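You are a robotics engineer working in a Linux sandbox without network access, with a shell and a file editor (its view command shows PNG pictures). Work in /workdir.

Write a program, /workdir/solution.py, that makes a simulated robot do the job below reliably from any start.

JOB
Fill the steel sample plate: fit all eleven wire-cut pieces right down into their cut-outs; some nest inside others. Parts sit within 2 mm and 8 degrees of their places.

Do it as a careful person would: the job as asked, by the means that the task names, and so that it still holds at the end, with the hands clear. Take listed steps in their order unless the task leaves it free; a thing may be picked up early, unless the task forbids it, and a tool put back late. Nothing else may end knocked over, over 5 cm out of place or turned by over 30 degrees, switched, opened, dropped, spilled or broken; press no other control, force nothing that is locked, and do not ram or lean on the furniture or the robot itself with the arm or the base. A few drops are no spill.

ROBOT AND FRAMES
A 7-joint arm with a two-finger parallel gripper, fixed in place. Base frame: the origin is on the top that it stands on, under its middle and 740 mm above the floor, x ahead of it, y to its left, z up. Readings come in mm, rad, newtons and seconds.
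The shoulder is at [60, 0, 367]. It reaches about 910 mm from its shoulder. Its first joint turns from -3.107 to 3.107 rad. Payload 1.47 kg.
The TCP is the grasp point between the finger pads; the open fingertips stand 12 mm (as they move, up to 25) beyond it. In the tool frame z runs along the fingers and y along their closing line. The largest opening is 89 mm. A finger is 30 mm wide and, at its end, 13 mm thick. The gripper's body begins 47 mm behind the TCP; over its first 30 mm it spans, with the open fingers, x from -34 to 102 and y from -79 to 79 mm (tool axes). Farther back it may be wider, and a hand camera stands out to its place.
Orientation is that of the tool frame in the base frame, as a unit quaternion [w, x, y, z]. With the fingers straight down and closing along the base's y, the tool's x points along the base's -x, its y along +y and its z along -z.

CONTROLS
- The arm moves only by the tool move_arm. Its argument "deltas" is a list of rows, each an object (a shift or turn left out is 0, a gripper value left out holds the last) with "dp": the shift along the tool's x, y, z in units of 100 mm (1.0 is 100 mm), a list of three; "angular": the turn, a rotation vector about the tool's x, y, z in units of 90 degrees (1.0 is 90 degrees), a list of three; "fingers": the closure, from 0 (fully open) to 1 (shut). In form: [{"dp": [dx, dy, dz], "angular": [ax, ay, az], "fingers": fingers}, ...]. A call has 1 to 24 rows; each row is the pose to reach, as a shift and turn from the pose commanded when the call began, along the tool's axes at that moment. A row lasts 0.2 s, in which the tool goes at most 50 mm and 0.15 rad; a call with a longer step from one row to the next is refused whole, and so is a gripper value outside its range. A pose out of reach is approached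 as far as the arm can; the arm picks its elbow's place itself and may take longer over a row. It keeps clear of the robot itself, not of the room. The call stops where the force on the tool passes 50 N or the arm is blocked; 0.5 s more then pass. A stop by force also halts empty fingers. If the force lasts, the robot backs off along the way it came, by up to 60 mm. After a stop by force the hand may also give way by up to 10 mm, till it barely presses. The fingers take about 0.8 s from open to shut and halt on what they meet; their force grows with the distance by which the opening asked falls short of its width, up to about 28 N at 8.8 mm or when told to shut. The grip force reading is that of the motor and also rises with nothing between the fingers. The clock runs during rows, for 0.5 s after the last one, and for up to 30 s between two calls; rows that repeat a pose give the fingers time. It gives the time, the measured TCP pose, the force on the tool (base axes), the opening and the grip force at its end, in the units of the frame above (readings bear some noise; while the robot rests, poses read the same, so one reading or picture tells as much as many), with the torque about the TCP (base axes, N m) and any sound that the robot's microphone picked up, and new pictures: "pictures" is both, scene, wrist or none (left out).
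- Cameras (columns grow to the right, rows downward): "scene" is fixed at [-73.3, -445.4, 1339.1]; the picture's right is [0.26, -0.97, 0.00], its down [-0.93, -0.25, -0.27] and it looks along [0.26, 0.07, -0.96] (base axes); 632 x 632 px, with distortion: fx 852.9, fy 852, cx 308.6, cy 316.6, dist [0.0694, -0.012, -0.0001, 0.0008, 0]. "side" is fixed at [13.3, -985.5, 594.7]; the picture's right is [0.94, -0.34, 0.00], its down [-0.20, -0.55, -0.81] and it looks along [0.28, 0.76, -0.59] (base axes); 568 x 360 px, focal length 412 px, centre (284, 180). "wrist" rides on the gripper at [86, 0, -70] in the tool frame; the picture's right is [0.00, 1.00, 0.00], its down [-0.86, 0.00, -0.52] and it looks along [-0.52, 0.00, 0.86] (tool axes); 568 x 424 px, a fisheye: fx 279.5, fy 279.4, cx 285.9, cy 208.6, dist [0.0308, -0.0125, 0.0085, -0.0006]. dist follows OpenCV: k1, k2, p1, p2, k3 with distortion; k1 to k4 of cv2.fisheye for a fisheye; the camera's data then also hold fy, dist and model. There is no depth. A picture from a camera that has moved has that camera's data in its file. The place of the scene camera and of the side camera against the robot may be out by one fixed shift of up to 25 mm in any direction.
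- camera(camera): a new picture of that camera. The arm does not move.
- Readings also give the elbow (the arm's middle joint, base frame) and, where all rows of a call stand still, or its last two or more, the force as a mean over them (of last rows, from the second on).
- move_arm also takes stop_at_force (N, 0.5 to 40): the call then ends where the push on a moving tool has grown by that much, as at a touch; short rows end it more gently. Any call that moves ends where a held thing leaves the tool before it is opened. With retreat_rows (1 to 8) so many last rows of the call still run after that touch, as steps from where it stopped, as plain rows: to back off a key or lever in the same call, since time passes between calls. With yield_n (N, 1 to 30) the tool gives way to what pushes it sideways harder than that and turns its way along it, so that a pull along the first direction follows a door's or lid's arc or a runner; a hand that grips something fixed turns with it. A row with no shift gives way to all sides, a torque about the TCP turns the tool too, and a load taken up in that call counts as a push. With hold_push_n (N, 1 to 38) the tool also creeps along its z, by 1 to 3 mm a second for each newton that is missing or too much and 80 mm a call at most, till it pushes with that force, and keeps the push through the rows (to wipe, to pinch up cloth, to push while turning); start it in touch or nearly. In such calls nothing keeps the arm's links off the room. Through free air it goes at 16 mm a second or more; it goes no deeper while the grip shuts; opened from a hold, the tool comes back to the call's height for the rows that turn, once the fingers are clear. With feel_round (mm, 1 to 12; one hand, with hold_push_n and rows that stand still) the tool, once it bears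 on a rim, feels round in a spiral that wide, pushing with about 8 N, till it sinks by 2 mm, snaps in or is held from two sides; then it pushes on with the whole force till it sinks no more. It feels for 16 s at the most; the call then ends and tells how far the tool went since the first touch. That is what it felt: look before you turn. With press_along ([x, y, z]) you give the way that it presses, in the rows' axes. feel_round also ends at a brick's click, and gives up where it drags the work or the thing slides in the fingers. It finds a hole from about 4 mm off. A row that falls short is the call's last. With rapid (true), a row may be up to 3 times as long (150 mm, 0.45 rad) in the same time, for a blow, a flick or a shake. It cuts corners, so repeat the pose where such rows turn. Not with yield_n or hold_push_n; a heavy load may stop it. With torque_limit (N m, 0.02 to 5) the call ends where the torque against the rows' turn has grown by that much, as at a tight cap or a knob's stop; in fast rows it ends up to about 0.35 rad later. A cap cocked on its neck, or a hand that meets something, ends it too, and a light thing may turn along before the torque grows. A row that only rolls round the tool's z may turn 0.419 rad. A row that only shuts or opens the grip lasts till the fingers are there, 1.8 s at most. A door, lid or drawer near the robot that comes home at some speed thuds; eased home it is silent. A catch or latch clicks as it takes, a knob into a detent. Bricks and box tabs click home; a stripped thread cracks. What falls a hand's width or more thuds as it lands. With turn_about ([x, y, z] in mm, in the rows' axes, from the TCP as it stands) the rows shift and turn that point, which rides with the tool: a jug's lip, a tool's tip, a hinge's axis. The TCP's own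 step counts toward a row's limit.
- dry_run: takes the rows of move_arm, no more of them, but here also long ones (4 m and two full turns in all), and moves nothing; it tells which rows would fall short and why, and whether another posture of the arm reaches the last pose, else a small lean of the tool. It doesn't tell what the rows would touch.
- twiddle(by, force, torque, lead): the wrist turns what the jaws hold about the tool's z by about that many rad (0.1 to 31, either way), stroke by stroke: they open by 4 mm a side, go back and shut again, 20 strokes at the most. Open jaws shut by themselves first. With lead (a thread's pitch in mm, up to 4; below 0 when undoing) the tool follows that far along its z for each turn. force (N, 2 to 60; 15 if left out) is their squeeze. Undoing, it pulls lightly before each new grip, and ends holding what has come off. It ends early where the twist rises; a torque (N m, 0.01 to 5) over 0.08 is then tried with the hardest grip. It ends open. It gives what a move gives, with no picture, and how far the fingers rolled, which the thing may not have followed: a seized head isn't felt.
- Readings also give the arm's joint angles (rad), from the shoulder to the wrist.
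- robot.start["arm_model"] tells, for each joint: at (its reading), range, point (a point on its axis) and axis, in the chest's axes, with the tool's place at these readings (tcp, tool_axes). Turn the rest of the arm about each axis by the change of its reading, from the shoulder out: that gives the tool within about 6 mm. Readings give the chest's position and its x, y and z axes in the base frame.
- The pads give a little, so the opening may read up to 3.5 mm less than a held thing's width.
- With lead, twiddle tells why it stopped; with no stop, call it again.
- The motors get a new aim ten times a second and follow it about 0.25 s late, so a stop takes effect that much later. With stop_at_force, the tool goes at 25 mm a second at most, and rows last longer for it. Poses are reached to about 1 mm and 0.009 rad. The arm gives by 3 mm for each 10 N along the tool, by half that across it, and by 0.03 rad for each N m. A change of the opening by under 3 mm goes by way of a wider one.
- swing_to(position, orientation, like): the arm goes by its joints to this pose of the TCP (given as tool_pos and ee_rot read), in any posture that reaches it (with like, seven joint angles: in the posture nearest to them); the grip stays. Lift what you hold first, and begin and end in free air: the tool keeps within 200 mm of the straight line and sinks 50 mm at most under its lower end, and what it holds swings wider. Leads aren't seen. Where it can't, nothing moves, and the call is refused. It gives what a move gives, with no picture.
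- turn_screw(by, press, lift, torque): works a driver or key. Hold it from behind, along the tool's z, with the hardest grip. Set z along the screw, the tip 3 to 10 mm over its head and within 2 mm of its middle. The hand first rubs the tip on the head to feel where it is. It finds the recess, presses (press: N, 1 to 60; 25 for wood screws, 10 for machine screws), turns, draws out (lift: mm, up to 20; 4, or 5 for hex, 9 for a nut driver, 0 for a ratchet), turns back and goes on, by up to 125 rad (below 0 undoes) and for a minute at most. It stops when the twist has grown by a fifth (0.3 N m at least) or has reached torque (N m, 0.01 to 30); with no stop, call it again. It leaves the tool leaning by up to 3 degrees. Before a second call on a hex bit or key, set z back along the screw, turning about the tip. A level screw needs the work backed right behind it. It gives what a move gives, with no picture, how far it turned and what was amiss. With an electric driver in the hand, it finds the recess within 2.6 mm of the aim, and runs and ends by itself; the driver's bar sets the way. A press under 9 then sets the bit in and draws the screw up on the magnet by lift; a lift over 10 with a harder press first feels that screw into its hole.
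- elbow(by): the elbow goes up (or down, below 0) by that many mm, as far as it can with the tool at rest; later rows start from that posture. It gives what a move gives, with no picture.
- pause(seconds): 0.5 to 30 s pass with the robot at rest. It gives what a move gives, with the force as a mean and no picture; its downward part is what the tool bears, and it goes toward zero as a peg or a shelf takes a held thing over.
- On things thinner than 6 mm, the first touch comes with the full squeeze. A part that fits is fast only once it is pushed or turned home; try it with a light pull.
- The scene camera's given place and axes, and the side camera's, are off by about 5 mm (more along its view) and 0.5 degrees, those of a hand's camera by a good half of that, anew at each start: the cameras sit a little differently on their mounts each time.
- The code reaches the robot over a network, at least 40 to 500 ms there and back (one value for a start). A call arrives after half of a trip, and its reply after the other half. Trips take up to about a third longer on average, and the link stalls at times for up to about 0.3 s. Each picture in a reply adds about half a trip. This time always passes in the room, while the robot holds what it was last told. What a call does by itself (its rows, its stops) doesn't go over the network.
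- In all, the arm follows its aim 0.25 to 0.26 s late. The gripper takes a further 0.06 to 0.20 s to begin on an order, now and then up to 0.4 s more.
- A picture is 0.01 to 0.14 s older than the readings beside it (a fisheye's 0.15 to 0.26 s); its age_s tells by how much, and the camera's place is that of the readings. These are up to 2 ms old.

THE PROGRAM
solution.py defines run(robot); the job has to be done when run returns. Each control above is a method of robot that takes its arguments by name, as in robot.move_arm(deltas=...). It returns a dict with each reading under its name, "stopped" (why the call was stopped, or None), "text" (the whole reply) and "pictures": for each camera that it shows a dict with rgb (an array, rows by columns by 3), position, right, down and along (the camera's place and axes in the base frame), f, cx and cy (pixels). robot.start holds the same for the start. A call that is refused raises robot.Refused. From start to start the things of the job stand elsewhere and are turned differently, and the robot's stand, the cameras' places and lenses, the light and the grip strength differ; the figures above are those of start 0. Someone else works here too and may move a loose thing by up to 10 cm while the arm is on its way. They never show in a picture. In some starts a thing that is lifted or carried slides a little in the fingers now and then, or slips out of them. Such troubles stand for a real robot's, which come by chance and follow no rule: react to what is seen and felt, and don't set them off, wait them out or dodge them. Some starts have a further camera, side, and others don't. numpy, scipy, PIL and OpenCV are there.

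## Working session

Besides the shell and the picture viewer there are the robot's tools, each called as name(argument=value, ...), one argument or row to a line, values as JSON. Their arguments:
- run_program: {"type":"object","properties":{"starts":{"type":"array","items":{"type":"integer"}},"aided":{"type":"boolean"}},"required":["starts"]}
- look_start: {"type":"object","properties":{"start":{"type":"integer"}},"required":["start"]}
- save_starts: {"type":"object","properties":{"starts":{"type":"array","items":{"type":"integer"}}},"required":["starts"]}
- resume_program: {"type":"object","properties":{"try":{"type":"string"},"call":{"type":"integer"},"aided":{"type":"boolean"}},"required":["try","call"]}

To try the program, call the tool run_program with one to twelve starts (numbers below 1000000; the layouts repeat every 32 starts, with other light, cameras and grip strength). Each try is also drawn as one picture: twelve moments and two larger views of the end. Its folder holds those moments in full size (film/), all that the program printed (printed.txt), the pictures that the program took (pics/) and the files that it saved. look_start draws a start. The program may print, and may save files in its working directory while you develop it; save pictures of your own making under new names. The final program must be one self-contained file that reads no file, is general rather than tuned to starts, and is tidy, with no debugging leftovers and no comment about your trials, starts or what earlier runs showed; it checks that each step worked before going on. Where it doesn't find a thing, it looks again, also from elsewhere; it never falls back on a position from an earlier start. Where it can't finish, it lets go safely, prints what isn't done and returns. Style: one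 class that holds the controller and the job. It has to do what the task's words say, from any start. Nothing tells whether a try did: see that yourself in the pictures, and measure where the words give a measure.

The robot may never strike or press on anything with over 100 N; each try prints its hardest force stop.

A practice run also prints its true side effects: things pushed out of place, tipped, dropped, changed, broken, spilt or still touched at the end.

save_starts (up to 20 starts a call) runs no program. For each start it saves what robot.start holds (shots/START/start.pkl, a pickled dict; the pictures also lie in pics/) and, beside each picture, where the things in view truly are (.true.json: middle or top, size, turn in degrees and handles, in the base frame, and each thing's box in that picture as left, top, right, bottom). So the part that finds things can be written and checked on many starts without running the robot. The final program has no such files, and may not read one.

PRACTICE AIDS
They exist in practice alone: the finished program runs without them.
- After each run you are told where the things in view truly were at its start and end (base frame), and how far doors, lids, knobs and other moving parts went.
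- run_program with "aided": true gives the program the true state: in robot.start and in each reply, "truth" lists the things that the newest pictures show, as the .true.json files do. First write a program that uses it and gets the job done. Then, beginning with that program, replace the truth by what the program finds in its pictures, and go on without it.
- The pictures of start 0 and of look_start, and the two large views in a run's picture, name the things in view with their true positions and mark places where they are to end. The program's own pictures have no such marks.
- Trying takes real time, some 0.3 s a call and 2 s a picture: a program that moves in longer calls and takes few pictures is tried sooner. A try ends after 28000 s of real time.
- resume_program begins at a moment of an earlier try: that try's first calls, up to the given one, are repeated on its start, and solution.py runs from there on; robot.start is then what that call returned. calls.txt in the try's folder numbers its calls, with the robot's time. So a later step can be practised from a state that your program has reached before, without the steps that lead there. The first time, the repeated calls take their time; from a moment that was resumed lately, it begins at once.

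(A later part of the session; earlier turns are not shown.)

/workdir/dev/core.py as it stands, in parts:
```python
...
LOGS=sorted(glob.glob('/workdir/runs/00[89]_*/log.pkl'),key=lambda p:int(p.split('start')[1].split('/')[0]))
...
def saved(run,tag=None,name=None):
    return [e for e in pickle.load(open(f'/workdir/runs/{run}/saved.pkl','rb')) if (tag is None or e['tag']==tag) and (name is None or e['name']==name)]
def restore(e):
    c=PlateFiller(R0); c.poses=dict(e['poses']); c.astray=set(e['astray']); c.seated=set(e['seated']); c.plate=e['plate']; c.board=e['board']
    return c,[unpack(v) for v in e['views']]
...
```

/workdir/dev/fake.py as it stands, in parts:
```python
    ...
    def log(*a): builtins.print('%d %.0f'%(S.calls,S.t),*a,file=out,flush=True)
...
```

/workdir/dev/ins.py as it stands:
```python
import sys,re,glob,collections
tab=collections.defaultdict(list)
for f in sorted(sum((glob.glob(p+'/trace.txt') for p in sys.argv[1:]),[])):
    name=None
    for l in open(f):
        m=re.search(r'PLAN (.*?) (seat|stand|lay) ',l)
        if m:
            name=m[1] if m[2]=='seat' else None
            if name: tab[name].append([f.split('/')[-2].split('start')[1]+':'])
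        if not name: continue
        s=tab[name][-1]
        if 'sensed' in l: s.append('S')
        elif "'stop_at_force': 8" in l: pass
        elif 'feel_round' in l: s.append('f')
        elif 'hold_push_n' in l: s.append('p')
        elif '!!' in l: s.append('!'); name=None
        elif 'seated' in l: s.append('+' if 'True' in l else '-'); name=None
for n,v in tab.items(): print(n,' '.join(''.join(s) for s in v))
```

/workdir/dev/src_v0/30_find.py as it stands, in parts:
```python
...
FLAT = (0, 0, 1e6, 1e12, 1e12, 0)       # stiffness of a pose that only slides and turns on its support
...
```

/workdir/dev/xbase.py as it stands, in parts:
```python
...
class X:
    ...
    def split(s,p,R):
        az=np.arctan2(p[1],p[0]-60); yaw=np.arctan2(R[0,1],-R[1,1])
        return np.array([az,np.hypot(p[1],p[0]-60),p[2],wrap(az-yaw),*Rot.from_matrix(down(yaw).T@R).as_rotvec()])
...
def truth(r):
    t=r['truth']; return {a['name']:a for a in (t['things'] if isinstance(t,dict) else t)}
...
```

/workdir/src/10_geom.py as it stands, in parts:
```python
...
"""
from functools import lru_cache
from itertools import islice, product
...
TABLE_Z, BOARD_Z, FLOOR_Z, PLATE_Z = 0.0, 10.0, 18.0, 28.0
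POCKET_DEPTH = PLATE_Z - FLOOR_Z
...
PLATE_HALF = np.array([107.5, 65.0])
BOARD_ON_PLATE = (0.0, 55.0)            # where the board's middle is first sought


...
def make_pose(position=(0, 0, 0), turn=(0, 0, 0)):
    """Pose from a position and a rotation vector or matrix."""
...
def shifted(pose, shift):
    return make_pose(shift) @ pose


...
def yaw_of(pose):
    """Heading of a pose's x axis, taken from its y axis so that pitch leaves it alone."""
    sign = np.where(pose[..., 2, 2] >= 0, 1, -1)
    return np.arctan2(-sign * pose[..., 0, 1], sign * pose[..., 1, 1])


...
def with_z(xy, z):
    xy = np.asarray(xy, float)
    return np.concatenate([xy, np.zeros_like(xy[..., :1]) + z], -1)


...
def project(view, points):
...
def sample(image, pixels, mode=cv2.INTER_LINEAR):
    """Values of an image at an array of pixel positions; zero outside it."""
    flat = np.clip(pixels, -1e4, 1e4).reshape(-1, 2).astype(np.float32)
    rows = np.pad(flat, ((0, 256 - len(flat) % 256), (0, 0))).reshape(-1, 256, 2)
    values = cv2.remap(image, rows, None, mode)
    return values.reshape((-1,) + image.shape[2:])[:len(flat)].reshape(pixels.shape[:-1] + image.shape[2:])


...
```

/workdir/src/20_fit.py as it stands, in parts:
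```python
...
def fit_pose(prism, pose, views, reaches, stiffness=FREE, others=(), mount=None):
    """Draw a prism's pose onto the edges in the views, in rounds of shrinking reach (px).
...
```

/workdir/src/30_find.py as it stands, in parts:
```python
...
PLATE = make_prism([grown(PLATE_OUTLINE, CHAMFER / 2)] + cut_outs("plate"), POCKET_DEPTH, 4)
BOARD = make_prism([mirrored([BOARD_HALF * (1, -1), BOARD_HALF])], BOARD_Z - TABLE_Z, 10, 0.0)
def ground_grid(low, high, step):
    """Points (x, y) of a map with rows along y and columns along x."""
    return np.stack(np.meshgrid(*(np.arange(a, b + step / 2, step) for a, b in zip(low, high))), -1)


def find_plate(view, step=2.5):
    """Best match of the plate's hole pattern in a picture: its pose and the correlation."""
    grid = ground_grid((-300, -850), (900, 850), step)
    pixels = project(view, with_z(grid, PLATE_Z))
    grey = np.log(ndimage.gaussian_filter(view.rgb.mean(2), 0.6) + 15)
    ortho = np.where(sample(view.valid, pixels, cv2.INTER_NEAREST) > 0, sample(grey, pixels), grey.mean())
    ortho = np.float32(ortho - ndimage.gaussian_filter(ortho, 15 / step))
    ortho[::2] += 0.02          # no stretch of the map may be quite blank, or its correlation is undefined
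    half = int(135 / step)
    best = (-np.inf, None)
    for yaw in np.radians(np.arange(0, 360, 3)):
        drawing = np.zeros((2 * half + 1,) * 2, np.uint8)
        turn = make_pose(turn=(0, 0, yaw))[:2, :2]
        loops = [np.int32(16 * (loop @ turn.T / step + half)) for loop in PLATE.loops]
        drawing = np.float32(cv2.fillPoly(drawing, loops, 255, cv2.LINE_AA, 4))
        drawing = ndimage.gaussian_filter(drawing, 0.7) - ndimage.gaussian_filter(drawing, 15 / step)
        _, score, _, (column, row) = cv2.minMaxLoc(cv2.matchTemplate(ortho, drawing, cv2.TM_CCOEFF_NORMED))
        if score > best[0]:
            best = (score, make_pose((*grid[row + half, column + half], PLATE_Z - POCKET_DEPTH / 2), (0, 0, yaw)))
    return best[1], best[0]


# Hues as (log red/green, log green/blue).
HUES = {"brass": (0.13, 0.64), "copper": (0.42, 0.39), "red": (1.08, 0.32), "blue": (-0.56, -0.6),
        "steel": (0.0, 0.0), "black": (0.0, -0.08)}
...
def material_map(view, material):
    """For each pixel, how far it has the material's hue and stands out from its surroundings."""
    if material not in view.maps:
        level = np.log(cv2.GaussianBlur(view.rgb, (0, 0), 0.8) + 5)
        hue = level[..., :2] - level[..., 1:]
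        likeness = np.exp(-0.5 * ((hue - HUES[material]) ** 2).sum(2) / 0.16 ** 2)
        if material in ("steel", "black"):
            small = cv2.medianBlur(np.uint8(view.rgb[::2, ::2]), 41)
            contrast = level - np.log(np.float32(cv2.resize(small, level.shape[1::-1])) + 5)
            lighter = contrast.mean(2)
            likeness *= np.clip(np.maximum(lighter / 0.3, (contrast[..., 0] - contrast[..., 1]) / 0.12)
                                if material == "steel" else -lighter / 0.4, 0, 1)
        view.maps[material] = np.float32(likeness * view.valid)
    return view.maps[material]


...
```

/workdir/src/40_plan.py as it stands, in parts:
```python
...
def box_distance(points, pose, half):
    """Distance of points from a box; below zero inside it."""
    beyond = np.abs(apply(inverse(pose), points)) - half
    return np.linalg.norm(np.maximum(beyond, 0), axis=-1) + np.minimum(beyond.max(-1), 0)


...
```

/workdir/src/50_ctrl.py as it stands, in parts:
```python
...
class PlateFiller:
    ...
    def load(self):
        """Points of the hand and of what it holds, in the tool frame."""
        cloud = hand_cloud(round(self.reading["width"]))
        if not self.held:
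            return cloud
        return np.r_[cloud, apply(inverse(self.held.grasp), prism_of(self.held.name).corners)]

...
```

run_program(
  starts=[117,119,121,122,123,124,125,126,128,131],
  aided=true,
)

```text
start 117: the program ran to its end; ended at 668 s after 411 calls; force stops 0; side effects: none; picture: runs/014_start117/film.png
truly, at the start (base frame, mm): gear middle [427.0, 199.0, 18.0], turned -162.0 degrees; lobed cam middle [597.0, -326.0, 15.0], turned -79.0 degrees; square block middle [543.0, -223.0, 21.0], turned -97.0 degrees; star middle [183.0, 178.0, 11.0], turned 93.0 degrees; tee piece middle [327.0, -24.0, 21.0], turned -9.0 degrees; fir tree root middle [653.0, -170.0, 21.0], turned -153.0 degrees; flatted disc middle [631.0, 19.0, 11.0], turned -47.0 degrees; octagon sleeve middle [282.0, 67.0, 26.0], turned 150.0 degrees; hexagon middle [516.0, 115.0, 16.0], turned 28.0 degrees; cross middle [411.0, -91.0, 26.0], turned 64.0 degrees; round pin middle [281.0, 179.0, 31.0], turned -90.0 degrees; blue parts case middle [141.0, 368.0, 9.0], turned -143.0 degrees; red parts case middle [46.0, 265.0, 9.0], turned -128.0 degrees; sample plate middle [470.0, 4.0, 19.0], turned 135.0 degrees; brown mailer left inner wall middle [30.0, 421.0, 2.0], turned to 0.0 degrees (shut 90.0, open 0.0); sample kit board middle [431.0, -35.0, 5.0], turned 135.0 degrees
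truly, at the end (base frame, mm): gear middle [500.0, -62.0, 29.0], turned -180.0 degrees; lobed cam middle [457.0, -14.0, 29.0], turned -105.0 degrees; square block middle [404.0, 34.0, 29.0], turned -45.0 degrees; star middle [548.0, -23.0, 29.0], turned 63.0 degrees; tee piece middle [514.0, 11.0, 29.0], turned 135.0 degrees; fir tree root middle [478.0, 47.0, 29.0], turned 135.0 degrees; flatted disc middle [442.0, 82.0, 29.0], turned 135.0 degrees; octagon sleeve middle [500.0, -62.0, 34.0], turned 136.0 degrees; hexagon middle [454.0, -13.0, 34.0], turned 15.0 degrees; cross middle [405.0, 34.0, 34.0], turned 45.0 degrees; round pin middle [500.0, -63.0, 39.0], turned -134.0 degrees; sample plate middle [470.0, 4.0, 19.0], turned 135.0 degrees; sample kit board middle [431.0, -35.0, 5.0], turned 135.0 degrees
truly, parts that move: brown mailer left inner wall turns from 90 (shut) to 0 (open) degrees: 0 at the start, 0 to 0 on the way, 0 at the end; brown mailer left wall top turns from 90 (shut) to 0 (open) degrees: 0 at the start, 0 to 0 on the way, 0 at the end

start 119: the program ran to its end; ended at 691 s after 380 calls; force stops 0; side effects: none; picture: runs/014_start119/film.png
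truly, at the start (base frame, mm): gear middle [270.0, -57.0, 21.0], turned -171.0 degrees; lobed cam middle [438.0, -539.0, 19.0], turned -178.0 degrees; square block middle [93.0, -566.0, 11.0], turned 2.0 degrees; star middle [398.0, -81.0, 21.0], turned -19.0 degrees; tee piece middle [225.0, -276.0, 21.0], turned 180.0 degrees; fir tree root middle [377.0, -582.0, 21.0], turned -94.0 degrees; flatted disc middle [167.0, -571.0, 21.0], turned -92.0 degrees; octagon sleeve middle [214.0, -669.0, 16.0], turned -63.0 degrees; hexagon middle [250.0, -176.0, 26.0], turned 90.0 degrees; cross middle [303.0, -158.0, 26.0], turned -73.0 degrees; round pin middle [199.0, -161.0, 31.0], turned -12.0 degrees; sample plate middle [335.0, -330.0, 19.0], turned 90.0 degrees; sample kit board middle [280.0, -330.0, 5.0], turned 90.0 degrees
truly, at the end (base frame, mm): gear middle [309.0, -398.0, 29.0], turned 135.0 degrees; lobed cam middle [313.0, -334.0, 29.0], turned -150.0 degrees; square block middle [309.0, -262.0, 29.0], turned 90.0 degrees; star middle [372.0, -404.0, 29.0], turned -54.0 degrees; tee piece middle [370.0, -355.0, 29.0], turned 90.0 degrees; fir tree root middle [371.0, -305.0, 29.0], turned 90.0 degrees; flatted disc middle [370.0, -255.0, 29.0], turned 90.0 degrees; octagon sleeve middle [309.0, -399.0, 34.0], turned -46.0 degrees; hexagon middle [312.0, -330.0, 34.0], turned 89.0 degrees; cross middle [310.0, -262.0, 34.0], turned -90.0 degrees; round pin middle [309.0, -399.0, 39.0], turned -46.0 degrees; sample plate middle [335.0, -330.0, 19.0], turned 90.0 degrees; sample kit board middle [280.0, -330.0, 5.0], turned 90.0 degrees
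truly, parts that move: brown mailer left inner wall turns from 90 (shut) to 0 (open) degrees: 0 at the start, 0 to 0 on the way, 0 at the end

start 121: the program ran to its end; ended at 556 s after 392 calls; force stops 0; side effects: none; picture: runs/014_start121/film.png
truly, at the start (base frame, mm): gear middle [200.0, 137.0, 21.0], turned 16.0 degrees; lobed cam middle [429.0, -301.0, 11.0], turned 42.0 degrees; square block middle [657.0, -169.0, 21.0], turned -103.0 degrees; star middle [333.0, 288.0, 18.0], turned 96.0 degrees; tee piece middle [333.0, -64.0, 21.0], turned 85.0 degrees; fir tree root middle [654.0, -269.0, 11.0], turned -124.0 degrees; flatted disc middle [542.0, -280.0, 21.0], turned 71.0 degrees; octagon sleeve middle [713.0, -131.0, 26.0], turned 110.0 degrees; hexagon middle [320.0, 89.0, 26.0], turned 92.0 degrees; cross middle [341.0, 138.0, 26.0], turned 145.0 degrees; round pin middle [378.0, -96.0, 31.0], turned 99.0 degrees; sample plate middle [470.0, 4.0, 19.0], turned 135.0 degrees; sample kit board middle [431.0, -35.0, 5.0], turned 135.0 degrees; blue parts case middle [141.0, 368.0, 9.0], turned -143.0 degrees; red parts case middle [46.0, 265.0, 9.0], turned -128.0 degrees
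truly, at the end (base frame, mm): gear middle [500.0, -63.0, 29.0], turned -45.0 degrees; lobed cam middle [451.0, -16.0, 29.0], turned 135.0 degrees; square block middle [404.0, 33.0, 29.0], turned -45.0 degrees; star middle [548.0, -23.0, 29.0], turned 63.0 degrees; tee piece middle [513.0, 11.0, 29.0], turned 135.0 degrees; fir tree root middle [478.0, 47.0, 29.0], turned 135.0 degrees; flatted disc middle [442.0, 81.0, 29.0], turned 136.0 degrees; octagon sleeve middle [500.0, -63.0, 34.0], turned 90.0 degrees; hexagon middle [454.0, -13.0, 34.0], turned 75.0 degrees; cross middle [405.0, 33.0, 34.0], turned 135.0 degrees; round pin middle [500.0, -63.0, 39.0], turned 138.0 degrees; sample plate middle [470.0, 4.0, 19.0], turned 135.0 degrees; sample kit board middle [431.0, -35.0, 5.0], turned 135.0 degrees
truly, parts that move: brown mailer left inner wall turns from 90 (shut) to 0 (open) degrees: 0 at the start, 0 to 0 on the way, 0 at the end
[260] octagon sleeve: it slipped out of the fingers

start 122: the program ran to its end; ended at 836 s after 528 calls; force stops 0; side effects: none; picture: runs/014_start122/film.png
truly, at the start (base frame, mm): gear middle [191.0, 186.0, 16.0], turned 57.0 degrees; lobed cam middle [709.0, -235.0, 11.0], turned 112.0 degrees; square block middle [517.0, -223.0, 21.0], turned 130.0 degrees; star middle [441.0, 186.0, 16.0], turned 3.0 degrees; tee piece middle [289.0, 18.0, 21.0], turned -60.0 degrees; fir tree root middle [516.0, -345.0, 18.0], turned -162.0 degrees; flatted disc middle [562.0, -367.0, 11.0], turned -126.0 degrees; octagon sleeve middle [578.0, -286.0, 26.0], turned -45.0 degrees; hexagon middle [361.0, 126.0, 26.0], turned 135.0 degrees; cross middle [250.0, 65.0, 26.0], turned -147.0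 degrees; round pin middle [300.0, 100.0, 31.0], turned -162.0 degrees; sample plate middle [470.0, 4.0, 19.0], turned 135.0 degrees; sample kit board middle [431.0, -35.0, 5.0], turned 135.0 degrees
truly, at the end (base frame, mm): gear middle [500.0, -63.0, 29.0], turned 0.0 degrees; lobed cam middle [451.0, -16.0, 29.0], turned 135.0 degrees; square block middle [404.0, 33.0, 29.0], turned 135.0 degrees; star middle [549.0, -22.0, 29.0], turned -9.0 degrees; tee piece middle [513.0, 11.0, 29.0], turned 135.0 degrees; fir tree root middle [478.0, 47.0, 29.0], turned 135.0 degrees; flatted disc middle [442.0, 81.0, 29.0], turned 135.0 degrees; octagon sleeve middle [500.0, -63.0, 34.0], turned -44.0 degrees; hexagon middle [454.0, -13.0, 34.0], turned 75.0 degrees; cross middle [404.0, 33.0, 34.0], turned -135.0 degrees; round pin middle [500.0, -63.0, 39.0], turned 137.0 degrees; sample plate middle [470.0, 4.0, 19.0], turned 135.0 degrees; sample kit board middle [431.0, -35.0, 5.0], turned 135.0 degrees
truly, parts that move: brown mailer left inner wall turns from 90 (shut) to 0 (open) degrees: 0 at the start, 0 to 0 on the way, 0 at the end; brown mailer left wall top turns from 90 (shut) to 0 (open) degrees: 0 at the start, 0 to 0 on the way, 0 at the end; brown mailer left outer wall turns from 90 (shut) to 0 (open) degrees: -0 at the start, -0 to -0 on the way, -0 at the end
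[131] lobed cam: it slipped out of the fingers
[224] FAKE plate move
[238] tee piece: the plate doesn't show where it was

start 123: the program ran to its end; ended at 591 s after 393 calls; force stops 0; side effects: none; picture: runs/014_start123/film.png
truly, at the start (base frame, mm): gear middle [242.0, -103.0, 21.0], turned -59.0 degrees; lobed cam middle [451.0, -411.0, 16.0], turned -19.0 degrees; square block middle [279.0, -582.0, 21.0], turned 33.0 degrees; star middle [420.0, -150.0, 21.0], turned -143.0 degrees; tee piece middle [190.0, -280.0, 21.0], turned 40.0 degrees; fir tree root middle [346.0, -515.0, 21.0], turned -18.0 degrees; flatted disc middle [206.0, -661.0, 11.0], turned 130.0 degrees; octagon sleeve middle [219.0, -409.0, 26.0], turned -24.0 degrees; hexagon middle [252.0, -192.0, 26.0], turned 121.0 degrees; cross middle [457.0, -282.0, 14.0], turned 93.0 degrees; round pin middle [356.0, -178.0, 31.0], turned -120.0 degrees; sample plate middle [335.0, -330.0, 19.0], turned 90.0 degrees; sample kit board middle [280.0, -330.0, 5.0], turned 90.0 degrees
truly, at the end (base frame, mm): gear middle [309.0, -398.0, 29.0], turned -90.0 degrees; lobed cam middle [313.0, -327.0, 29.0], turned -30.0 degrees; square block middle [310.0, -262.0, 29.0], turned 90.0 degrees; star middle [371.0, -406.0, 29.0], turned 162.0 degrees; tee piece middle [370.0, -355.0, 29.0], turned 90.0 degrees; fir tree root middle [371.0, -305.0, 29.0], turned 90.0 degrees; flatted disc middle [371.0, -255.0, 29.0], turned 90.0 degrees; octagon sleeve middle [309.0, -398.0, 34.0], turned -1.0 degrees; hexagon middle [311.0, -330.0, 34.0], turned 90.0 degrees; cross middle [310.0, -262.0, 34.0], turned 90.0 degrees; round pin middle [310.0, -398.0, 39.0],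 turned -136.0 degrees; sample plate middle [335.0, -330.0, 19.0], turned 90.0 degrees; sample kit board middle [280.0, -330.0, 5.0], turned 90.0 degrees
truly, parts that move: brown mailer left inner wall turns from 90 (shut) to 0 (open) degrees: 0 at the start, 0 to 0 on the way, 0 at the end

start 124: the program ran to its end; ended at 796 s after 528 calls; force stops 0; side effects: none; picture: runs/014_start124/film.png
truly, at the start (base frame, mm): gear middle [213.0, 171.0, 21.0], turned -93.0 degrees; lobed cam middle [269.0, -365.0, 11.0], turned -27.0 degrees; square block middle [193.0, -202.0, 21.0], turned -125.0 degrees; star middle [449.0, 73.0, 11.0], turned -126.0 degrees; tee piece middle [252.0, 112.0, 21.0], turned 105.0 degrees; fir tree root middle [412.0, -235.0, 21.0], turned 82.0 degrees; flatted disc middle [454.0, -303.0, 11.0], turned 62.0 degrees; octagon sleeve middle [351.0, 176.0, 26.0], turned 140.0 degrees; hexagon middle [305.0, 259.0, 26.0], turned 84.0 degrees; cross middle [379.0, 300.0, 16.0], turned -133.0 degrees; round pin middle [327.0, 294.0, 21.0], turned 41.0 degrees; sample plate middle [335.0, -30.0, 19.0], turned 90.0 degrees; sample kit board middle [280.0, -30.0, 5.0], turned 90.0 degrees
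truly, at the end (base frame, mm): gear middle [309.0, -98.0, 29.0], turned 180.0 degrees; lobed cam middle [313.0, -27.0, 29.0], turned -30.0 degrees; square block middle [309.0, 38.0, 29.0], turned -90.0 degrees; star middle [372.0, -106.0, 29.0], turned -126.0 degrees; tee piece middle [371.0, -55.0, 29.0], turned 90.0 degrees; fir tree root middle [371.0, -5.0, 29.0], turned 90.0 degrees; flatted disc middle [370.0, 45.0, 29.0], turned 90.0 degrees; octagon sleeve middle [309.0, -98.0, 34.0], turned -136.0 degrees; hexagon middle [311.0, -30.0, 34.0], turned 29.0 degrees; cross middle [310.0, 38.0, 34.0], turned -180.0 degrees; round pin middle [309.0, -98.0, 39.0], turned 0.0 degrees; sample plate middle [335.0, -30.0, 19.0], turned 90.0 degrees; sample kit board middle [280.0, -30.0, 5.0], turned 90.0 degrees
truly, parts that move: brown mailer left inner wall turns from 90 (shut) to 0 (open) degrees: 0 at the start, 0 to 0 on the way, 0 at the end
[245] flatted disc: it slipped out of the fingers
[315] flatted disc: it slipped out of the fingers
[363] octagon sleeve: it slipped out of the fingers

start 125: the program ran to its end; ended at 746 s after 436 calls; force stops 0; side effects: none; picture: runs/014_start125/film.png
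truly, at the start (base frame, mm): gear middle [241.0, 189.0, 21.0], turned -24.0 degrees; lobed cam middle [577.0, -117.0, 21.0], turned -120.0 degrees; square block middle [554.0, -364.0, 17.0], turned 3.0 degrees; star middle [363.0, 243.0, 21.0], turned 77.0 degrees; tee piece middle [301.0, 36.0, 21.0], turned 16.0 degrees; fir tree root middle [441.0, -310.0, 11.0], turned -82.0 degrees; flatted disc middle [619.0, -238.0, 21.0], turned -27.0 degrees; octagon sleeve middle [417.0, -92.0, 26.0], turned -41.0 degrees; hexagon middle [438.0, 192.0, 16.0], turned -35.0 degrees; cross middle [346.0, 137.0, 26.0], turned 54.0 degrees; round pin middle [467.0, -134.0, 31.0], turned -10.0 degrees; sample plate middle [470.0, 4.0, 19.0], turned 135.0 degrees; sample kit board middle [431.0, -35.0, 5.0], turned 135.0 degrees
truly, at the end (base frame, mm): gear middle [500.0, -62.0, 29.0], turned -90.0 degrees; lobed cam middle [457.0, -14.0, 29.0], turned -105.0 degrees; square block middle [404.0, 34.0, 29.0], turned 45.0 degrees; star middle [548.0, -23.0, 29.0], turned 63.0 degrees; tee piece middle [513.0, 11.0, 29.0], turned 135.0 degrees; fir tree root middle [478.0, 47.0, 29.0], turned 135.0 degrees; flatted disc middle [442.0, 82.0, 29.0], turned 135.0 degrees; octagon sleeve middle [500.0, -62.0, 34.0], turned -45.0 degrees; hexagon middle [454.0, -14.0, 34.0], turned -44.0 degrees; cross middle [404.0, 34.0, 34.0], turned 45.0 degrees; round pin middle [501.0, -62.0, 39.0], turned 0.0 degrees; sample plate middle [470.0, 4.0, 19.0], turned 135.0 degrees; sample kit board middle [431.0, -35.0, 5.0], turned 135.0 degrees
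truly, parts that move: brown mailer left inner wall turns from 90 (shut) to 0 (open) degrees: 0 at the start, 0 to 0 on the way, 0 at the end; brown mailer left wall top turns from 90 (shut) to 0 (open) degrees: 0 at the start, 0 to 0 on the way, 0 at the end
[252] FAKE plate move
[266] hexagon: the plate doesn't show where it was

start 126: the program ran to its end; ended at 506 s after 345 calls; force stops 0; side effects: none; picture: runs/014_start126/film.png
truly, at the start (base frame, mm): gear middle [285.0, 361.0, 21.0], turned -155.0 degrees; lobed cam middle [421.0, -204.0, 21.0], turned 153.0 degrees; square block middle [174.0, -263.0, 11.0], turned -59.0 degrees; star middle [449.0, 326.0, 15.0], turned -135.0 degrees; tee piece middle [238.0, 227.0, 21.0], turned -147.0 degrees; fir tree root middle [330.0, -109.0, 21.0], turned 5.0 degrees; flatted disc middle [348.0, -267.0, 11.0], turned -59.0 degrees; octagon sleeve middle [452.0, 131.0, 16.0], turned -177.0 degrees; hexagon middle [347.0, 281.0, 26.0], turned 160.0 degrees; cross middle [451.0, 200.0, 16.0], turned 84.0 degrees; round pin middle [402.0, 328.0, 31.0], turned -83.0 degrees; sample plate middle [335.0, 70.0, 19.0], turned 90.0 degrees; sample kit board middle [280.0, 70.0, 5.0], turned 90.0 degrees; blue parts case middle [360.0, 560.0, 9.0], turned 172.0 degrees
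truly, at the end (base frame, mm): gear middle [309.0, 2.0, 29.0], turned 135.0 degrees; lobed cam middle [313.0, 67.0, 29.0], turned -150.0 degrees; square block middle [310.0, 138.0, 29.0], turned 0.0 degrees; star middle [371.0, -6.0, 29.0], turned 162.0 degrees; tee piece middle [371.0, 45.0, 29.0], turned 90.0 degrees; fir tree root middle [372.0, 95.0, 29.0], turned 90.0 degrees; flatted disc middle [371.0, 145.0, 29.0], turned 90.0 degrees; octagon sleeve middle [309.0, 3.0, 34.0], turned -179.0 degrees; hexagon middle [311.0, 70.0, 34.0], turned 150.0 degrees; cross middle [310.0, 138.0, 34.0], turned 90.0 degrees; round pin middle [309.0, 3.0, 39.0], turned -84.0 degrees; sample plate middle [335.0, 70.0, 19.0], turned 90.0 degrees; sample kit board middle [280.0, 70.0, 5.0], turned 90.0 degrees
truly, parts that move: brown mailer left inner wall turns from 90 (shut) to 0 (open) degrees: 0 at the start, 0 to 0 on the way, 0 at the end
[191] fir tree root: it doesn't show where it was

start 128: the program ran to its end; ended at 901 s after 574 calls; force stops 0; side effects: none; picture: runs/014_start128/film.png
truly, at the start (base frame, mm): gear middle [359.0, -37.0, 21.0], turned 16.0 degrees; lobed cam middle [154.0, -583.0, 21.0], turned -58.0 degrees; square block middle [284.0, -168.0, 21.0], turned -16.0 degrees; star middle [445.0, -129.0, 16.0], turned 26.0 degrees; tee piece middle [190.0, -280.0, 21.0], turned 40.0 degrees; fir tree root middle [252.0, -659.0, 11.0], turned 9.0 degrees; flatted disc middle [314.0, -518.0, 21.0], turned 99.0 degrees; octagon sleeve middle [178.0, -521.0, 26.0], turned -85.0 degrees; hexagon middle [213.0, -127.0, 26.0], turned 112.0 degrees; cross middle [373.0, -111.0, 26.0], turned 157.0 degrees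; round pin middle [338.0, -182.0, 31.0], turned -50.0 degrees; sample kit board middle [280.0, -330.0, 5.0], turned 90.0 degrees; sample plate middle [335.0, -330.0, 19.0], turned 90.0 degrees
truly, at the end (base frame, mm): gear middle [309.0, -398.0, 29.0], turned -45.0 degrees; lobed cam middle [313.0, -328.0, 29.0], turned -30.0 degrees; square block middle [309.0, -263.0, 29.0], turned 0.0 degrees; star middle [371.0, -405.0, 29.0], turned 18.0 degrees; tee piece middle [371.0, -355.0, 29.0], turned 90.0 degrees; fir tree root middle [371.0, -306.0, 29.0], turned 90.0 degrees; flatted disc middle [370.0, -256.0, 29.0], turned 90.0 degrees; octagon sleeve middle [310.0, -398.0, 34.0], turned -90.0 degrees; hexagon middle [311.0, -331.0, 34.0], turned 90.0 degrees; cross middle [309.0, -263.0, 34.0], turned 90.0 degrees; round pin middle [309.0, -398.0, 39.0], turned -91.0 degrees; sample plate middle [335.0, -331.0, 19.0], turned 90.0 degrees; sample kit board middle [280.0, -330.0, 5.0], turned 90.0 degrees
truly, parts that move: brown mailer left inner wall turns from 90 (shut) to 0 (open) degrees: 0 at the start, 0 to 0 on the way, 0 at the end; brown mailer left wall top turns from 90 (shut) to 0 (open) degrees: 0 at the start, 0 to 0 on the way, 0 at the end; brown mailer left back ear turns from 90 (shut) to 0 (open) degrees: 0 at the start, 0 to 0 on the way, 0 at the end; brown mailer left outer wall turns from 90 (shut) to 0 (open) degrees: -0 at the start, -0 to -0 on the way, -0 at the end
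[182] tee piece: it slipped out of the fingers
[360] FAKE plate move
[400] hexagon: the plate doesn't show where it was

start 131: the program ran to its end; ended at 732 s after 503 calls; force stops 0; side effects: none; picture: runs/014_start131/film.png
truly, at the start (base frame, mm): gear middle [23.0, 371.0, 19.0], turned -111.0 degrees; lobed cam middle [489.0, 446.0, 17.0], turned 26.0 degrees; square block middle [508.0, 217.0, 21.0], turned -120.0 degrees; star middle [187.0, 443.0, 16.0], turned -43.0 degrees; tee piece middle [263.0, 205.0, 21.0], turned 171.0 degrees; fir tree root middle [591.0, 436.0, 19.0], turned 40.0 degrees; flatted disc middle [617.0, 180.0, 21.0], turned -12.0 degrees; octagon sleeve middle [503.0, 367.0, 26.0], turned -52.0 degrees; hexagon middle [93.0, 310.0, 26.0], turned 155.0 degrees; cross middle [81.0, 261.0, 26.0], turned 86.0 degrees; round pin middle [154.0, 305.0, 31.0], turned -55.0 degrees; sample plate middle [330.0, 335.0, 19.0], turned 180.0 degrees; sample kit board middle [330.0, 280.0, 5.0], turned 180.0 degrees
truly, at the end (base frame, mm): gear middle [398.0, 309.0, 29.0], turned -180.0 degrees; lobed cam middle [327.0, 313.0, 29.0], turned 60.0 degrees; square block middle [262.0, 309.0, 29.0], turned -90.0 degrees; star middle [406.0, 371.0, 29.0], turned -108.0 degrees; tee piece middle [355.0, 371.0, 29.0], turned -180.0 degrees; fir tree root middle [305.0, 371.0, 29.0], turned 180.0 degrees; flatted disc middle [255.0, 370.0, 29.0], turned -180.0 degrees; octagon sleeve middle [398.0, 309.0, 34.0], turned -43.0 degrees; hexagon middle [330.0, 311.0, 34.0], turned 120.0 degrees; cross middle [263.0, 309.0, 34.0], turned 90.0 degrees; round pin middle [398.0, 309.0, 39.0], turned -41.0 degrees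; sample plate middle [330.0, 335.0, 19.0], turned -180.0 degrees; sample kit board middle [330.0, 280.0, 5.0], turned 180.0 degrees
truly, parts that move: brown mailer left inner wall turns from 90 (shut) to 0 (open) degrees: 0 at the start, 0 to 0 on the way, 0 at the end; brown mailer left wall top turns from 90 (shut) to 0 (open) degrees: 0 at the start, 0 to 0 on the way, 0 at the end; brown mailer left outer wall turns from 90 (shut) to 0 (open) degrees: -0 at the start, -0 to -0 on the way, -0 at the end
[205] FAKE plate move
[219] tee piece: the plate doesn't show where it was
```

```bash
cd /workdir; python3 dev/ins.py 'runs/014_*'; grep -h twisted runs/014_*/trace.txt; grep -h END runs/014_*/trace.txt; grep -h "seated" runs/01[234]_*/trace.txt | grep False | grep -E "truth \[[^]]*(29|34|39)\.0\]" | cut -c1-150; grep -h "seated" runs/01[234]_*/trace.txt | grep True | grep -vE "truth \[[^]]*(29|34|39)\.0\]" | cut -c1-150; grep -h "seated.*True" runs/01[234]_*/trace.txt | grep -oE "q0\.[0-9]+" | sort | uniq -c | head -8
```

```text
gear 117:S+ 119:S+ 121:S+ 122:S+ 123:Sp+ 124:S+ 125:Spf+ 126:S+ 128:Spf+ 131:S+
lobed cam 117:S+ 119:Sp+ 121:S+ 122:! 122:Sp+ 123:S+ 124:S+ 125:Sp+ 126:Spf+ 128:Spf+ 131:Sp+
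square block 117:Spf+ 119:S+ 121:S+ 122:Spf+ 123:Spf+ 124:Sp+ 125:S+ 126:S+ 128:S+ 131:Sp+
star 117:S+ 119:S+ 121:S+ 122:S+ 123:S+ 124:S+ 125:S+ 126:S+ 128:S+ 131:S-
tee piece 117:S+ 119:Sp+ 121:S+ 122:S! 122:S+ 123:S+ 124:S+ 125:S+ 126:S+ 128:! 128:S+ 131:S! 131:Sp+
fir tree root 117:S+ 119:S+ 121:S+ 122:Sp+ 123:S+ 124:S+ 125:S+ 126:! 126:S+ 128:S+ 131:S+
flatted disc 117:S+ 119:S+ 121:S+ 122:Spf+ 123:S+ 124:! 124:! 124:S+ 125:S+ 126:S+ 128:S+ 131:S+
octagon sleeve 117:S+ 119:S+ 121:! 121:Sp+ 122:Sp+ 123:S+ 124:! 124:Sp+ 125:S+ 126:S+ 128:S+ 131:S+
hexagon 117:S+ 119:S+ 121:S+ 122:Spf+ 123:S+ 124:S+ 125:S! 125:S+ 126:Sp+ 128:S! 128:S+ 131:S+
cross 117:S+ 119:S+ 121:S+ 122:S+ 123:S+ 124:S+ 125:S+ 126:S+ 128:S+ 131:S+
round pin 117:Spppppp+ 119:S+ 121:S+ 122:S+ 123:Sppp+ 124:Sppp+ 125:S+ 126:Spp+ 128:Spppp+ 131:S+
386 635   twisted to z -0.23882781189871594 turn -41.52981379111329
355 651   twisted to z -0.14061669031265467 turn -0.12750835475701916
367 525   twisted to z -0.2243085811605141 turn 0.06660009827393569
503 803   twisted to z -0.26023538216668385 turn 0.1432620973964356
368 561   twisted to z -0.16914710779425945 turn -20.5957963367749
503 764   twisted to z -0.22011141571945814 turn 20.669591599895764
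411 710   twisted to z -0.0225436526488636 turn -0.18282587087886165
320 476   twisted to z -0.11278886485322914 turn 13.826085372891127
549 868   twisted to z -0.38154082109886645 turn -27.529987734192517
478 700   twisted to z -0.097978639879031 turn 0.04906839348420651
411 668 END real 958 pics 71
380 690 END real 899 pics 65
392 556 END real 824 pics 68
528 836 END real 1204 pics 96
393 591 END real 906 pics 68
528 796 END real 1049 pics 87
436 746 END real 1012 pics 84
345 506 END real 763 pics 61
574 901 END real 1298 pics 104
503 732 END real 1073 pics 94
215 302   seated star False q0.66 s19 [-0.03  0.06  1.81] truth [406.0, 372.0, 29.0] yaw -36.0 tilt 0
195 307   seated star False q0.66 s19 [0.03 0.12 1.72] truth [549.0, -25.0, 29.0] yaw -153.0 tilt 0
178 293   seated square block False q0.78 s174 [-0.09  0.82  4.7 ] truth [262.0, 310.0, 34.0] yaw 0.0 tilt 13
193 354   seated tee piece False q0.52 s21 [0.05 0.25 2.16] truth [349.0, 352.0, 39.0] yaw 174.0 tilt 0
124 183   seated lobed cam False q0.27 s-49 [0.28 0.04 0.94] truth [314.0, 159.0, 39.0] yaw -34.0 tilt 0
93 146   seated gear False q0.28 s-70 [ 0.05  0.19 -1.04] truth [342.0, 306.0, 39.0] yaw -127.0 tilt 12
172 254   seated lobed cam False q0.25 s-59 [ 0.04  0.08 -2.55] truth [324.0, 319.0, 39.0] yaw 95.0 tilt 23
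192 282   seated star False q0.71 s23 [ 0.03 -0.01  1.46] truth [406.0, 371.0, 29.0] yaw -108.0 tilt 0
      1 q0.56
      2 q0.57
      6 q0.58
      3 q0.59
      8 q0.60
      7 q0.61
     11 q0.62
     11 q0.63
```

View /workdir/runs/014_start124/film.png

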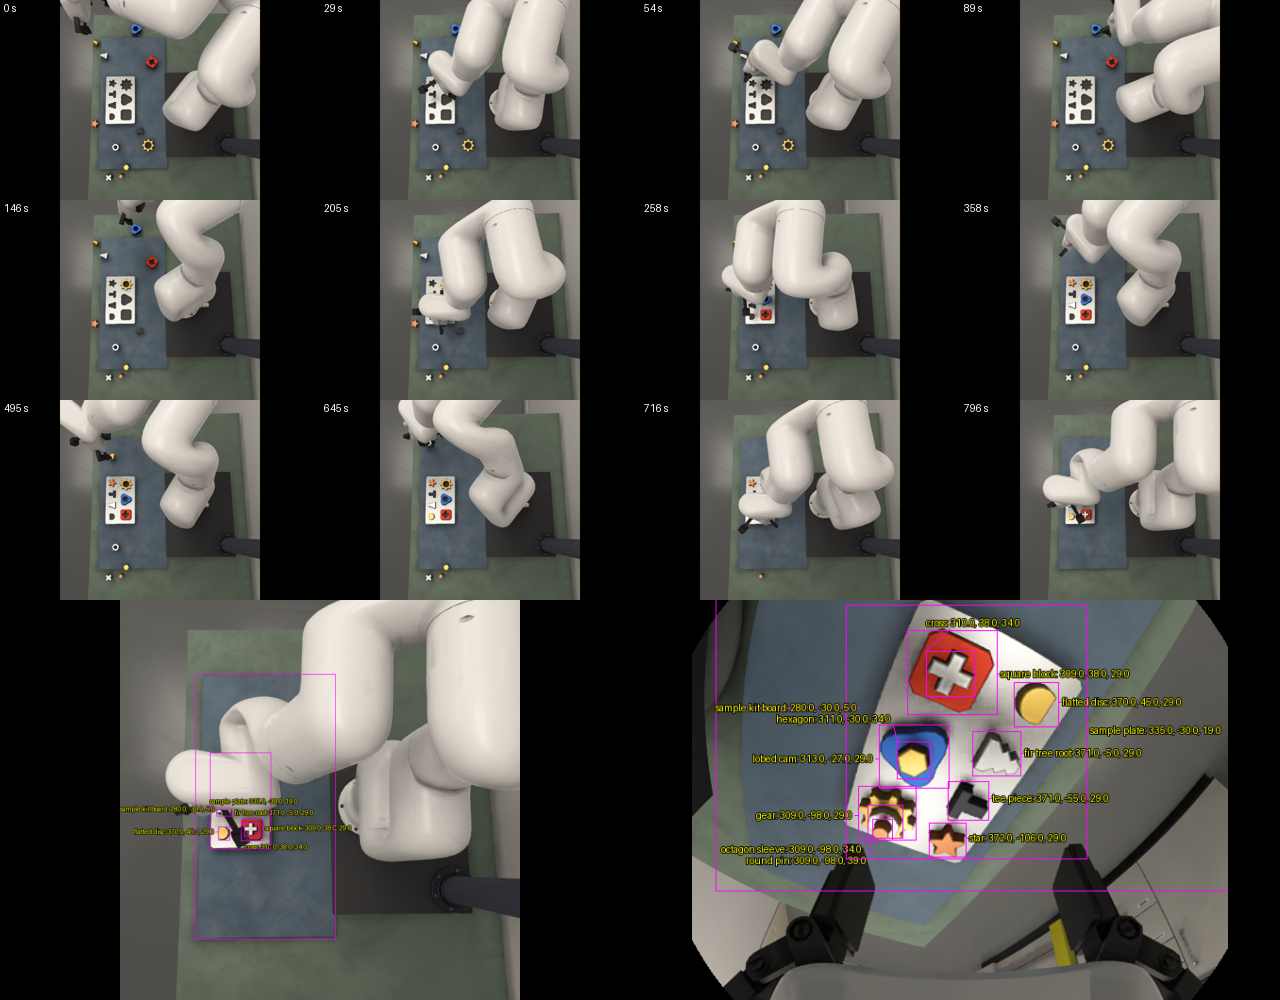

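```bash
cd /workdir && export OMP_NUM_THREADS=1 OPENBLAS_NUM_THREADS=1 && rm -rf dev/src_v3 && cp -r src dev/src_v3 && python3 - <<'E'
def sub(path,a,b):
    s=open(path).read(); assert s.count(a)==1,(path,a,s.count(a)); open(path,'w').write(s.replace(a,b))
G,F,P,C='src/10_geom.py','src/30_find.py','src/40_plan.py','src/50_ctrl.py'
sub(G,"BOARD_ON_PLATE = (0.0, 55.0)            # where the board's middle is first sought\n","")
s=open(F).read()
a=s.index('def find_plate'); b=s.index('# Hues as')
s=s[:a]+'''def best_placing(chart, grid, loops, yaws, z, match):
    """The pose and score with which an outline fits a map best; match scores all places for a drawing of it."""
    step = grid[0, 1, 0] - grid[0, 0, 0]
    half = int((np.linalg.norm(loops[0], axis=1).max() + 12) / step)
    best = (None, -np.inf)
    for yaw in yaws:
        turn = make_pose(turn=(0, 0, yaw))[:2, :2]
        corners = [np.int32(16 * (loop @ turn.T / step + half)) for loop in loops]
        drawing = cv2.fillPoly(np.zeros((2 * half + 1,) * 2, np.uint8), corners, 255, cv2.LINE_AA, 4)
        _, score, _, (column, row) = cv2.minMaxLoc(match(np.float32(chart), np.float32(drawing)))
        if score > best[1]:
            best = (make_pose((*grid[row + half, column + half], z), (0, 0, yaw)), score)
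    return best


def find_plate(view, step=2.5):
    """Best match of the plate's hole pattern in a picture: its pose and the correlation."""
    def match(chart, drawing):
        drawing = ndimage.gaussian_filter(drawing, 0.7) - ndimage.gaussian_filter(drawing, 15 / step)
        return cv2.matchTemplate(chart, drawing, cv2.TM_CCOEFF_NORMED)

    grid = ground_grid((-300, -850), (900, 850), step)
    pixels = project(view, with_z(grid, PLATE_Z))
    grey = np.log(ndimage.gaussian_filter(view.rgb.mean(2), 0.6) + 15)
    chart = np.where(sample(view.valid, pixels, cv2.INTER_NEAREST) > 0, sample(grey, pixels), grey.mean())
    chart = chart - ndimage.gaussian_filter(chart, 15 / step)
    chart[::2] += 0.02          # no stretch of the map may be quite blank, or its correlation is undefined
    return best_placing(chart, grid, PLATE.loops, np.radians(np.arange(0, 360, 3)), PLATE_Z - POCKET_DEPTH / 2, match)


def log_colours(view):
    """A picture's colours as logarithms, and its hues: log red/green and log green/blue."""
    level = np.log(cv2.GaussianBlur(view.rgb, (0, 0), 0.8) + 5)
    return level, level[..., :2] - level[..., 1:]


def find_board(views, plate):
    """Rough pose of the board: the one that best covers the ground with the hue found round the plate."""
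    grid = plate[:2, 3] + ground_grid((-600, -600), (600, 600), 3)
    hues, seen = [], []
    for view in views:
        pixels = project(view, with_z(grid, BOARD_Z))
        hues.append(sample(log_colours(view)[1], pixels))
        seen.append(sample(view.valid, pixels, cv2.INTER_NEAREST) > 0)
    hues, seen = np.array(hues), np.array(seen)
    beside = np.abs(box_distance(with_z(grid, plate[2, 3]), plate, (*PLATE_HALF, 1000)) - 20) < 10
    likeness = np.exp(-0.5 * ((hues - np.median(hues[seen & beside], 0)) ** 2).sum(-1) / 0.1 ** 2)
    chart = (seen * (likeness - 0.4)).sum(0) / (seen.sum(0) + 0.1)
    return best_placing(chart, grid, BOARD.loops, np.radians(np.arange(180)), BOARD_Z / 2,
                        partial(cv2.matchTemplate, method=cv2.TM_CCORR))[0]


'''+s[b:]
open(F,'w').write(s)
sub(F,'''        level = np.log(cv2.GaussianBlur(view.rgb, (0, 0), 0.8) + 5)
        hue = level[..., :2] - level[..., 1:]
''','''        level, hue = log_colours(view)
''')
sub(F,"# Hues as (log red/green, log green/blue).\n","")
sub(G,"import lru_cache","import lru_cache, partial")
E
cat > dev/t23.py <<'E'
from core import *
def err(B,t): return '%5.1f %5.1f'%(np.linalg.norm(B[:2,3]-t['centre'][:2]),(np.degrees(yaw_of(B))-t['yaw']+90)%180-90)
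if sys.argv[1]=='0':
  for f in LOGS:
    D=load(f); t=D.truth['sample kit board']; t0=time.time()
    B=find_board(D.cal,D.plate); dt=time.time()-t0; V=D.cal[:1]+D.survey; B2=find_board(V,D.plate); F=fit_pose(BOARD,B2,V,(8,4,2),FLAT); F1=fit_pose(BOARD,B,V,(8,4,2),FLAT)
    P,sc=find_plate(D.cal[0])
    print(f.split('/')[-2],len(D.cal),err(B,t),'|',err(B2,t),'|',err(F.pose,t),'q%.2f'%F.quality,'|',err(F1.pose,t),'q%.2f'%F1.quality,'%.1fs'%dt,'plate %.1f %.2f'%(np.linalg.norm(P[:2,3]-D.plate[:2,3]),sc),flush=True)
else:
  for d in sorted(glob.glob('../runs/01[234]_*')):
    e=saved(d.split('/')[-1],'recognise')[0]; c,V=restore(e); t=e['truth']['sample kit board']
    B2=find_board(V,c.plate); F=fit_pose(BOARD,B2,V,(8,4,2),FLAT); W=fit_pose(BOARD,shifted(B2,(25,25,0)),V,(8,4,2),FLAT)
    print(d.split('/')[-1],err(B2,t),'|',err(F.pose,t),'q%.2f'%F.quality,'old',err(c.board,t),'wrong q%.2f'%W.quality,flush=True)
E
cd dev; (python3 t23.py 0 > /tmp/a0 2>&1 & python3 t23.py 1 > /tmp/a1 2>&1; wait); cat /tmp/a0 /tmp/a1
```

```text
009_start4 5   0.6  -0.0 |   2.4  -0.0 |   0.7  -0.2 q0.54 |   0.7  -0.2 q0.54 2.4s plate 1.4 0.76
008_start6 6   0.3   0.0 |   0.3   0.0 |   0.8   0.0 q0.42 |   0.8   0.0 q0.42 2.6s plate 0.9 0.77
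008_start7 5   1.4  -0.0 |   2.1  -0.0 |   1.1  -0.0 q0.49 |   1.1  -0.0 q0.49 2.7s plate 1.2 0.79
009_start10 6   2.5  -0.0 |   2.5  -0.0 |   1.4  -0.0 q0.50 |   1.4  -0.0 q0.50 2.6s plate 2.1 0.82
009_start11 5   1.6   0.0 |   1.8   0.0 |   1.2   0.1 q0.44 |   1.2   0.1 q0.44 2.6s plate 1.0 0.78
009_start13 5   1.3   0.0 |   1.3   0.0 |   0.7   0.0 q0.48 |   0.7   0.0 q0.48 2.4s plate 1.3 0.73
008_start15 5   2.4  -0.0 |   2.7  -0.0 |   1.7  -0.1 q0.43 |   1.7  -0.1 q0.43 2.6s plate 1.0 0.75
009_start16 5   0.6   0.0 |   0.6   0.0 |   1.3  -0.0 q0.40 |   1.3  -0.0 q0.40 2.6s plate 0.6 0.77
008_start20 5   2.3   0.0 |   2.3   0.0 |   0.8   0.1 q0.46 |   0.8   0.1 q0.46 2.5s plate 1.4 0.72
009_start21 5   0.9   0.0 |   0.9   0.0 |   1.1   0.0 q0.48 |   1.1   0.0 q0.48 2.7s plate 1.3 0.73
009_start22 5   0.9   0.0 |   0.9   0.0 |   1.9  -0.1 q0.53 |   1.9  -0.1 q0.53 2.3s plate 1.2 0.73
009_start24 5   1.5   0.0 |   1.5   0.0 |   1.3   0.1 q0.45 |   1.3   0.1 q0.45 1.8s plate 1.4 0.72
009_start27 5   3.7  -0.0 |   0.6  -0.0 |   1.5  -0.1 q0.40 |   1.5  -0.1 q0.40 2.7s plate 0.4 0.70
009_start28 5   1.2  -0.0 |   2.2  -0.0 |   1.0   0.0 q0.55 |   1.0   0.0 q0.55 2.6s plate 1.3 0.77
009_start31 5   2.0  -0.0 |   1.4  -0.0 |   1.4  -0.1 q0.49 |   1.4  -0.1 q0.49 2.8s plate 0.8 0.73
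009_start32 5   1.5  -0.0 |   1.8  -0.0 |   0.6   0.0 q0.41 |   0.6   0.0 q0.41 2.6s plate 1.0 0.78
012_start0   1.7  -0.0 |   0.7  -0.0 q0.47 old   0.7  -0.0 wrong q0.13
012_start11   1.6   0.0 |   1.2   0.0 q0.44 old   1.2   0.0 wrong q0.14
012_start70   0.4   0.0 |   0.7  -0.0 q0.60 old   0.7  -0.0 wrong q0.30
012_start71   1.5  -0.0 |   1.4   0.0 q0.49 old   1.4   0.0 wrong q0.14
012_start74   0.9  -0.0 |   0.8   0.1 q0.63 old   0.8   0.1 wrong q0.13
012_start77   1.5   0.0 |   1.4   0.0 q0.55 old   1.4   0.0 wrong q0.30
012_start79   2.1  -0.0 |   1.3  -0.1 q0.47 old   1.3  -0.1 wrong q0.15
012_start80   0.6   0.0 |   1.4   0.1 q0.43 old   1.4   0.1 wrong q0.10
012_start84   2.3   0.0 |   1.0   0.1 q0.52 old   1.0   0.1 wrong q0.11
012_start86   0.7   0.0 |   1.0   0.1 q0.55 old   1.0   0.1 wrong q0.41
012_start88   1.1   0.0 |   1.2   0.1 q0.48 old   1.2   0.1 wrong q0.32
012_start95   0.8  -0.0 |   1.2   0.0 q0.47 old   1.2   0.0 wrong q0.13
013_start100   1.8  -0.0 |   0.7  -0.1 q0.57 old   0.7  -0.1 wrong q0.12
013_start101   0.5  -0.0 |   1.1   0.1 q0.48 old   1.1   0.1 wrong q0.13
013_start104   1.0  -0.0 |   1.1  -0.0 q0.53 old   1.1  -0.0 wrong q0.09
013_start105   1.5   0.0 |   1.2   0.2 q0.56 old   1.2   0.2 wrong q0.37
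013_start108   1.5  -0.0 |   1.0  -0.2 q0.47 old   1.0  -0.2 wrong q0.13
013_start110   0.4   0.0 |   0.5   0.0 q0.47 old   0.5   0.0 wrong q0.31
013_start113   0.4  -0.0 |   0.9   0.0 q0.45 old   0.9   0.0 wrong q0.08
013_start114   0.9  -0.0 |   1.1  -0.1 q0.53 old   1.1  -0.1 wrong q0.14
013_start115   0.7   0.0 |   1.0   0.1 q0.43 old   1.0   0.1 wrong q0.10
013_start97   1.7  -0.0 |   2.0  -0.1 q0.51 old   2.0  -0.1 wrong q0.13
013_start98   1.4  -0.0 |   0.6   0.1 q0.56 old   0.6   0.1 wrong q0.16
013_start99   1.8   0.0 |   1.0   0.0 q0.45 old   1.0   0.0 wrong q0.10
014_start117   0.3   0.0 |   0.1   0.1 q0.50 old   0.1   0.1 wrong q0.32
014_start119   2.3  -0.0 |   1.1   0.1 q0.44 old   1.1   0.1 wrong q0.11
014_start121   1.8   0.0 |   1.5   0.1 q0.50 old   1.5   0.1 wrong q0.31
014_start122   1.0   0.0 |   1.1   0.1 q0.52 old   1.1   0.1 wrong q0.32
014_start123   2.1  -0.0 |   0.9   0.1 q0.42 old   0.9   0.1 wrong q0.13
014_start124   1.7  -0.0 |   1.1  -0.0 q0.56 old   1.1  -0.0 wrong q0.12
014_start125   1.5   0.0 |   1.3   0.0 q0.49 old   1.3   0.0 wrong q0.34
014_start126   0.5  -0.0 |   1.6  -0.0 q0.54 old   1.6  -0.0 wrong q0.11
014_start128   0.3  -0.0 |   1.2   0.1 q0.42 old   1.2   0.1 wrong q0.10
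014_start131   1.3   0.0 |   0.9   0.1 q0.43 old   0.9   0.1 wrong q0.11
```

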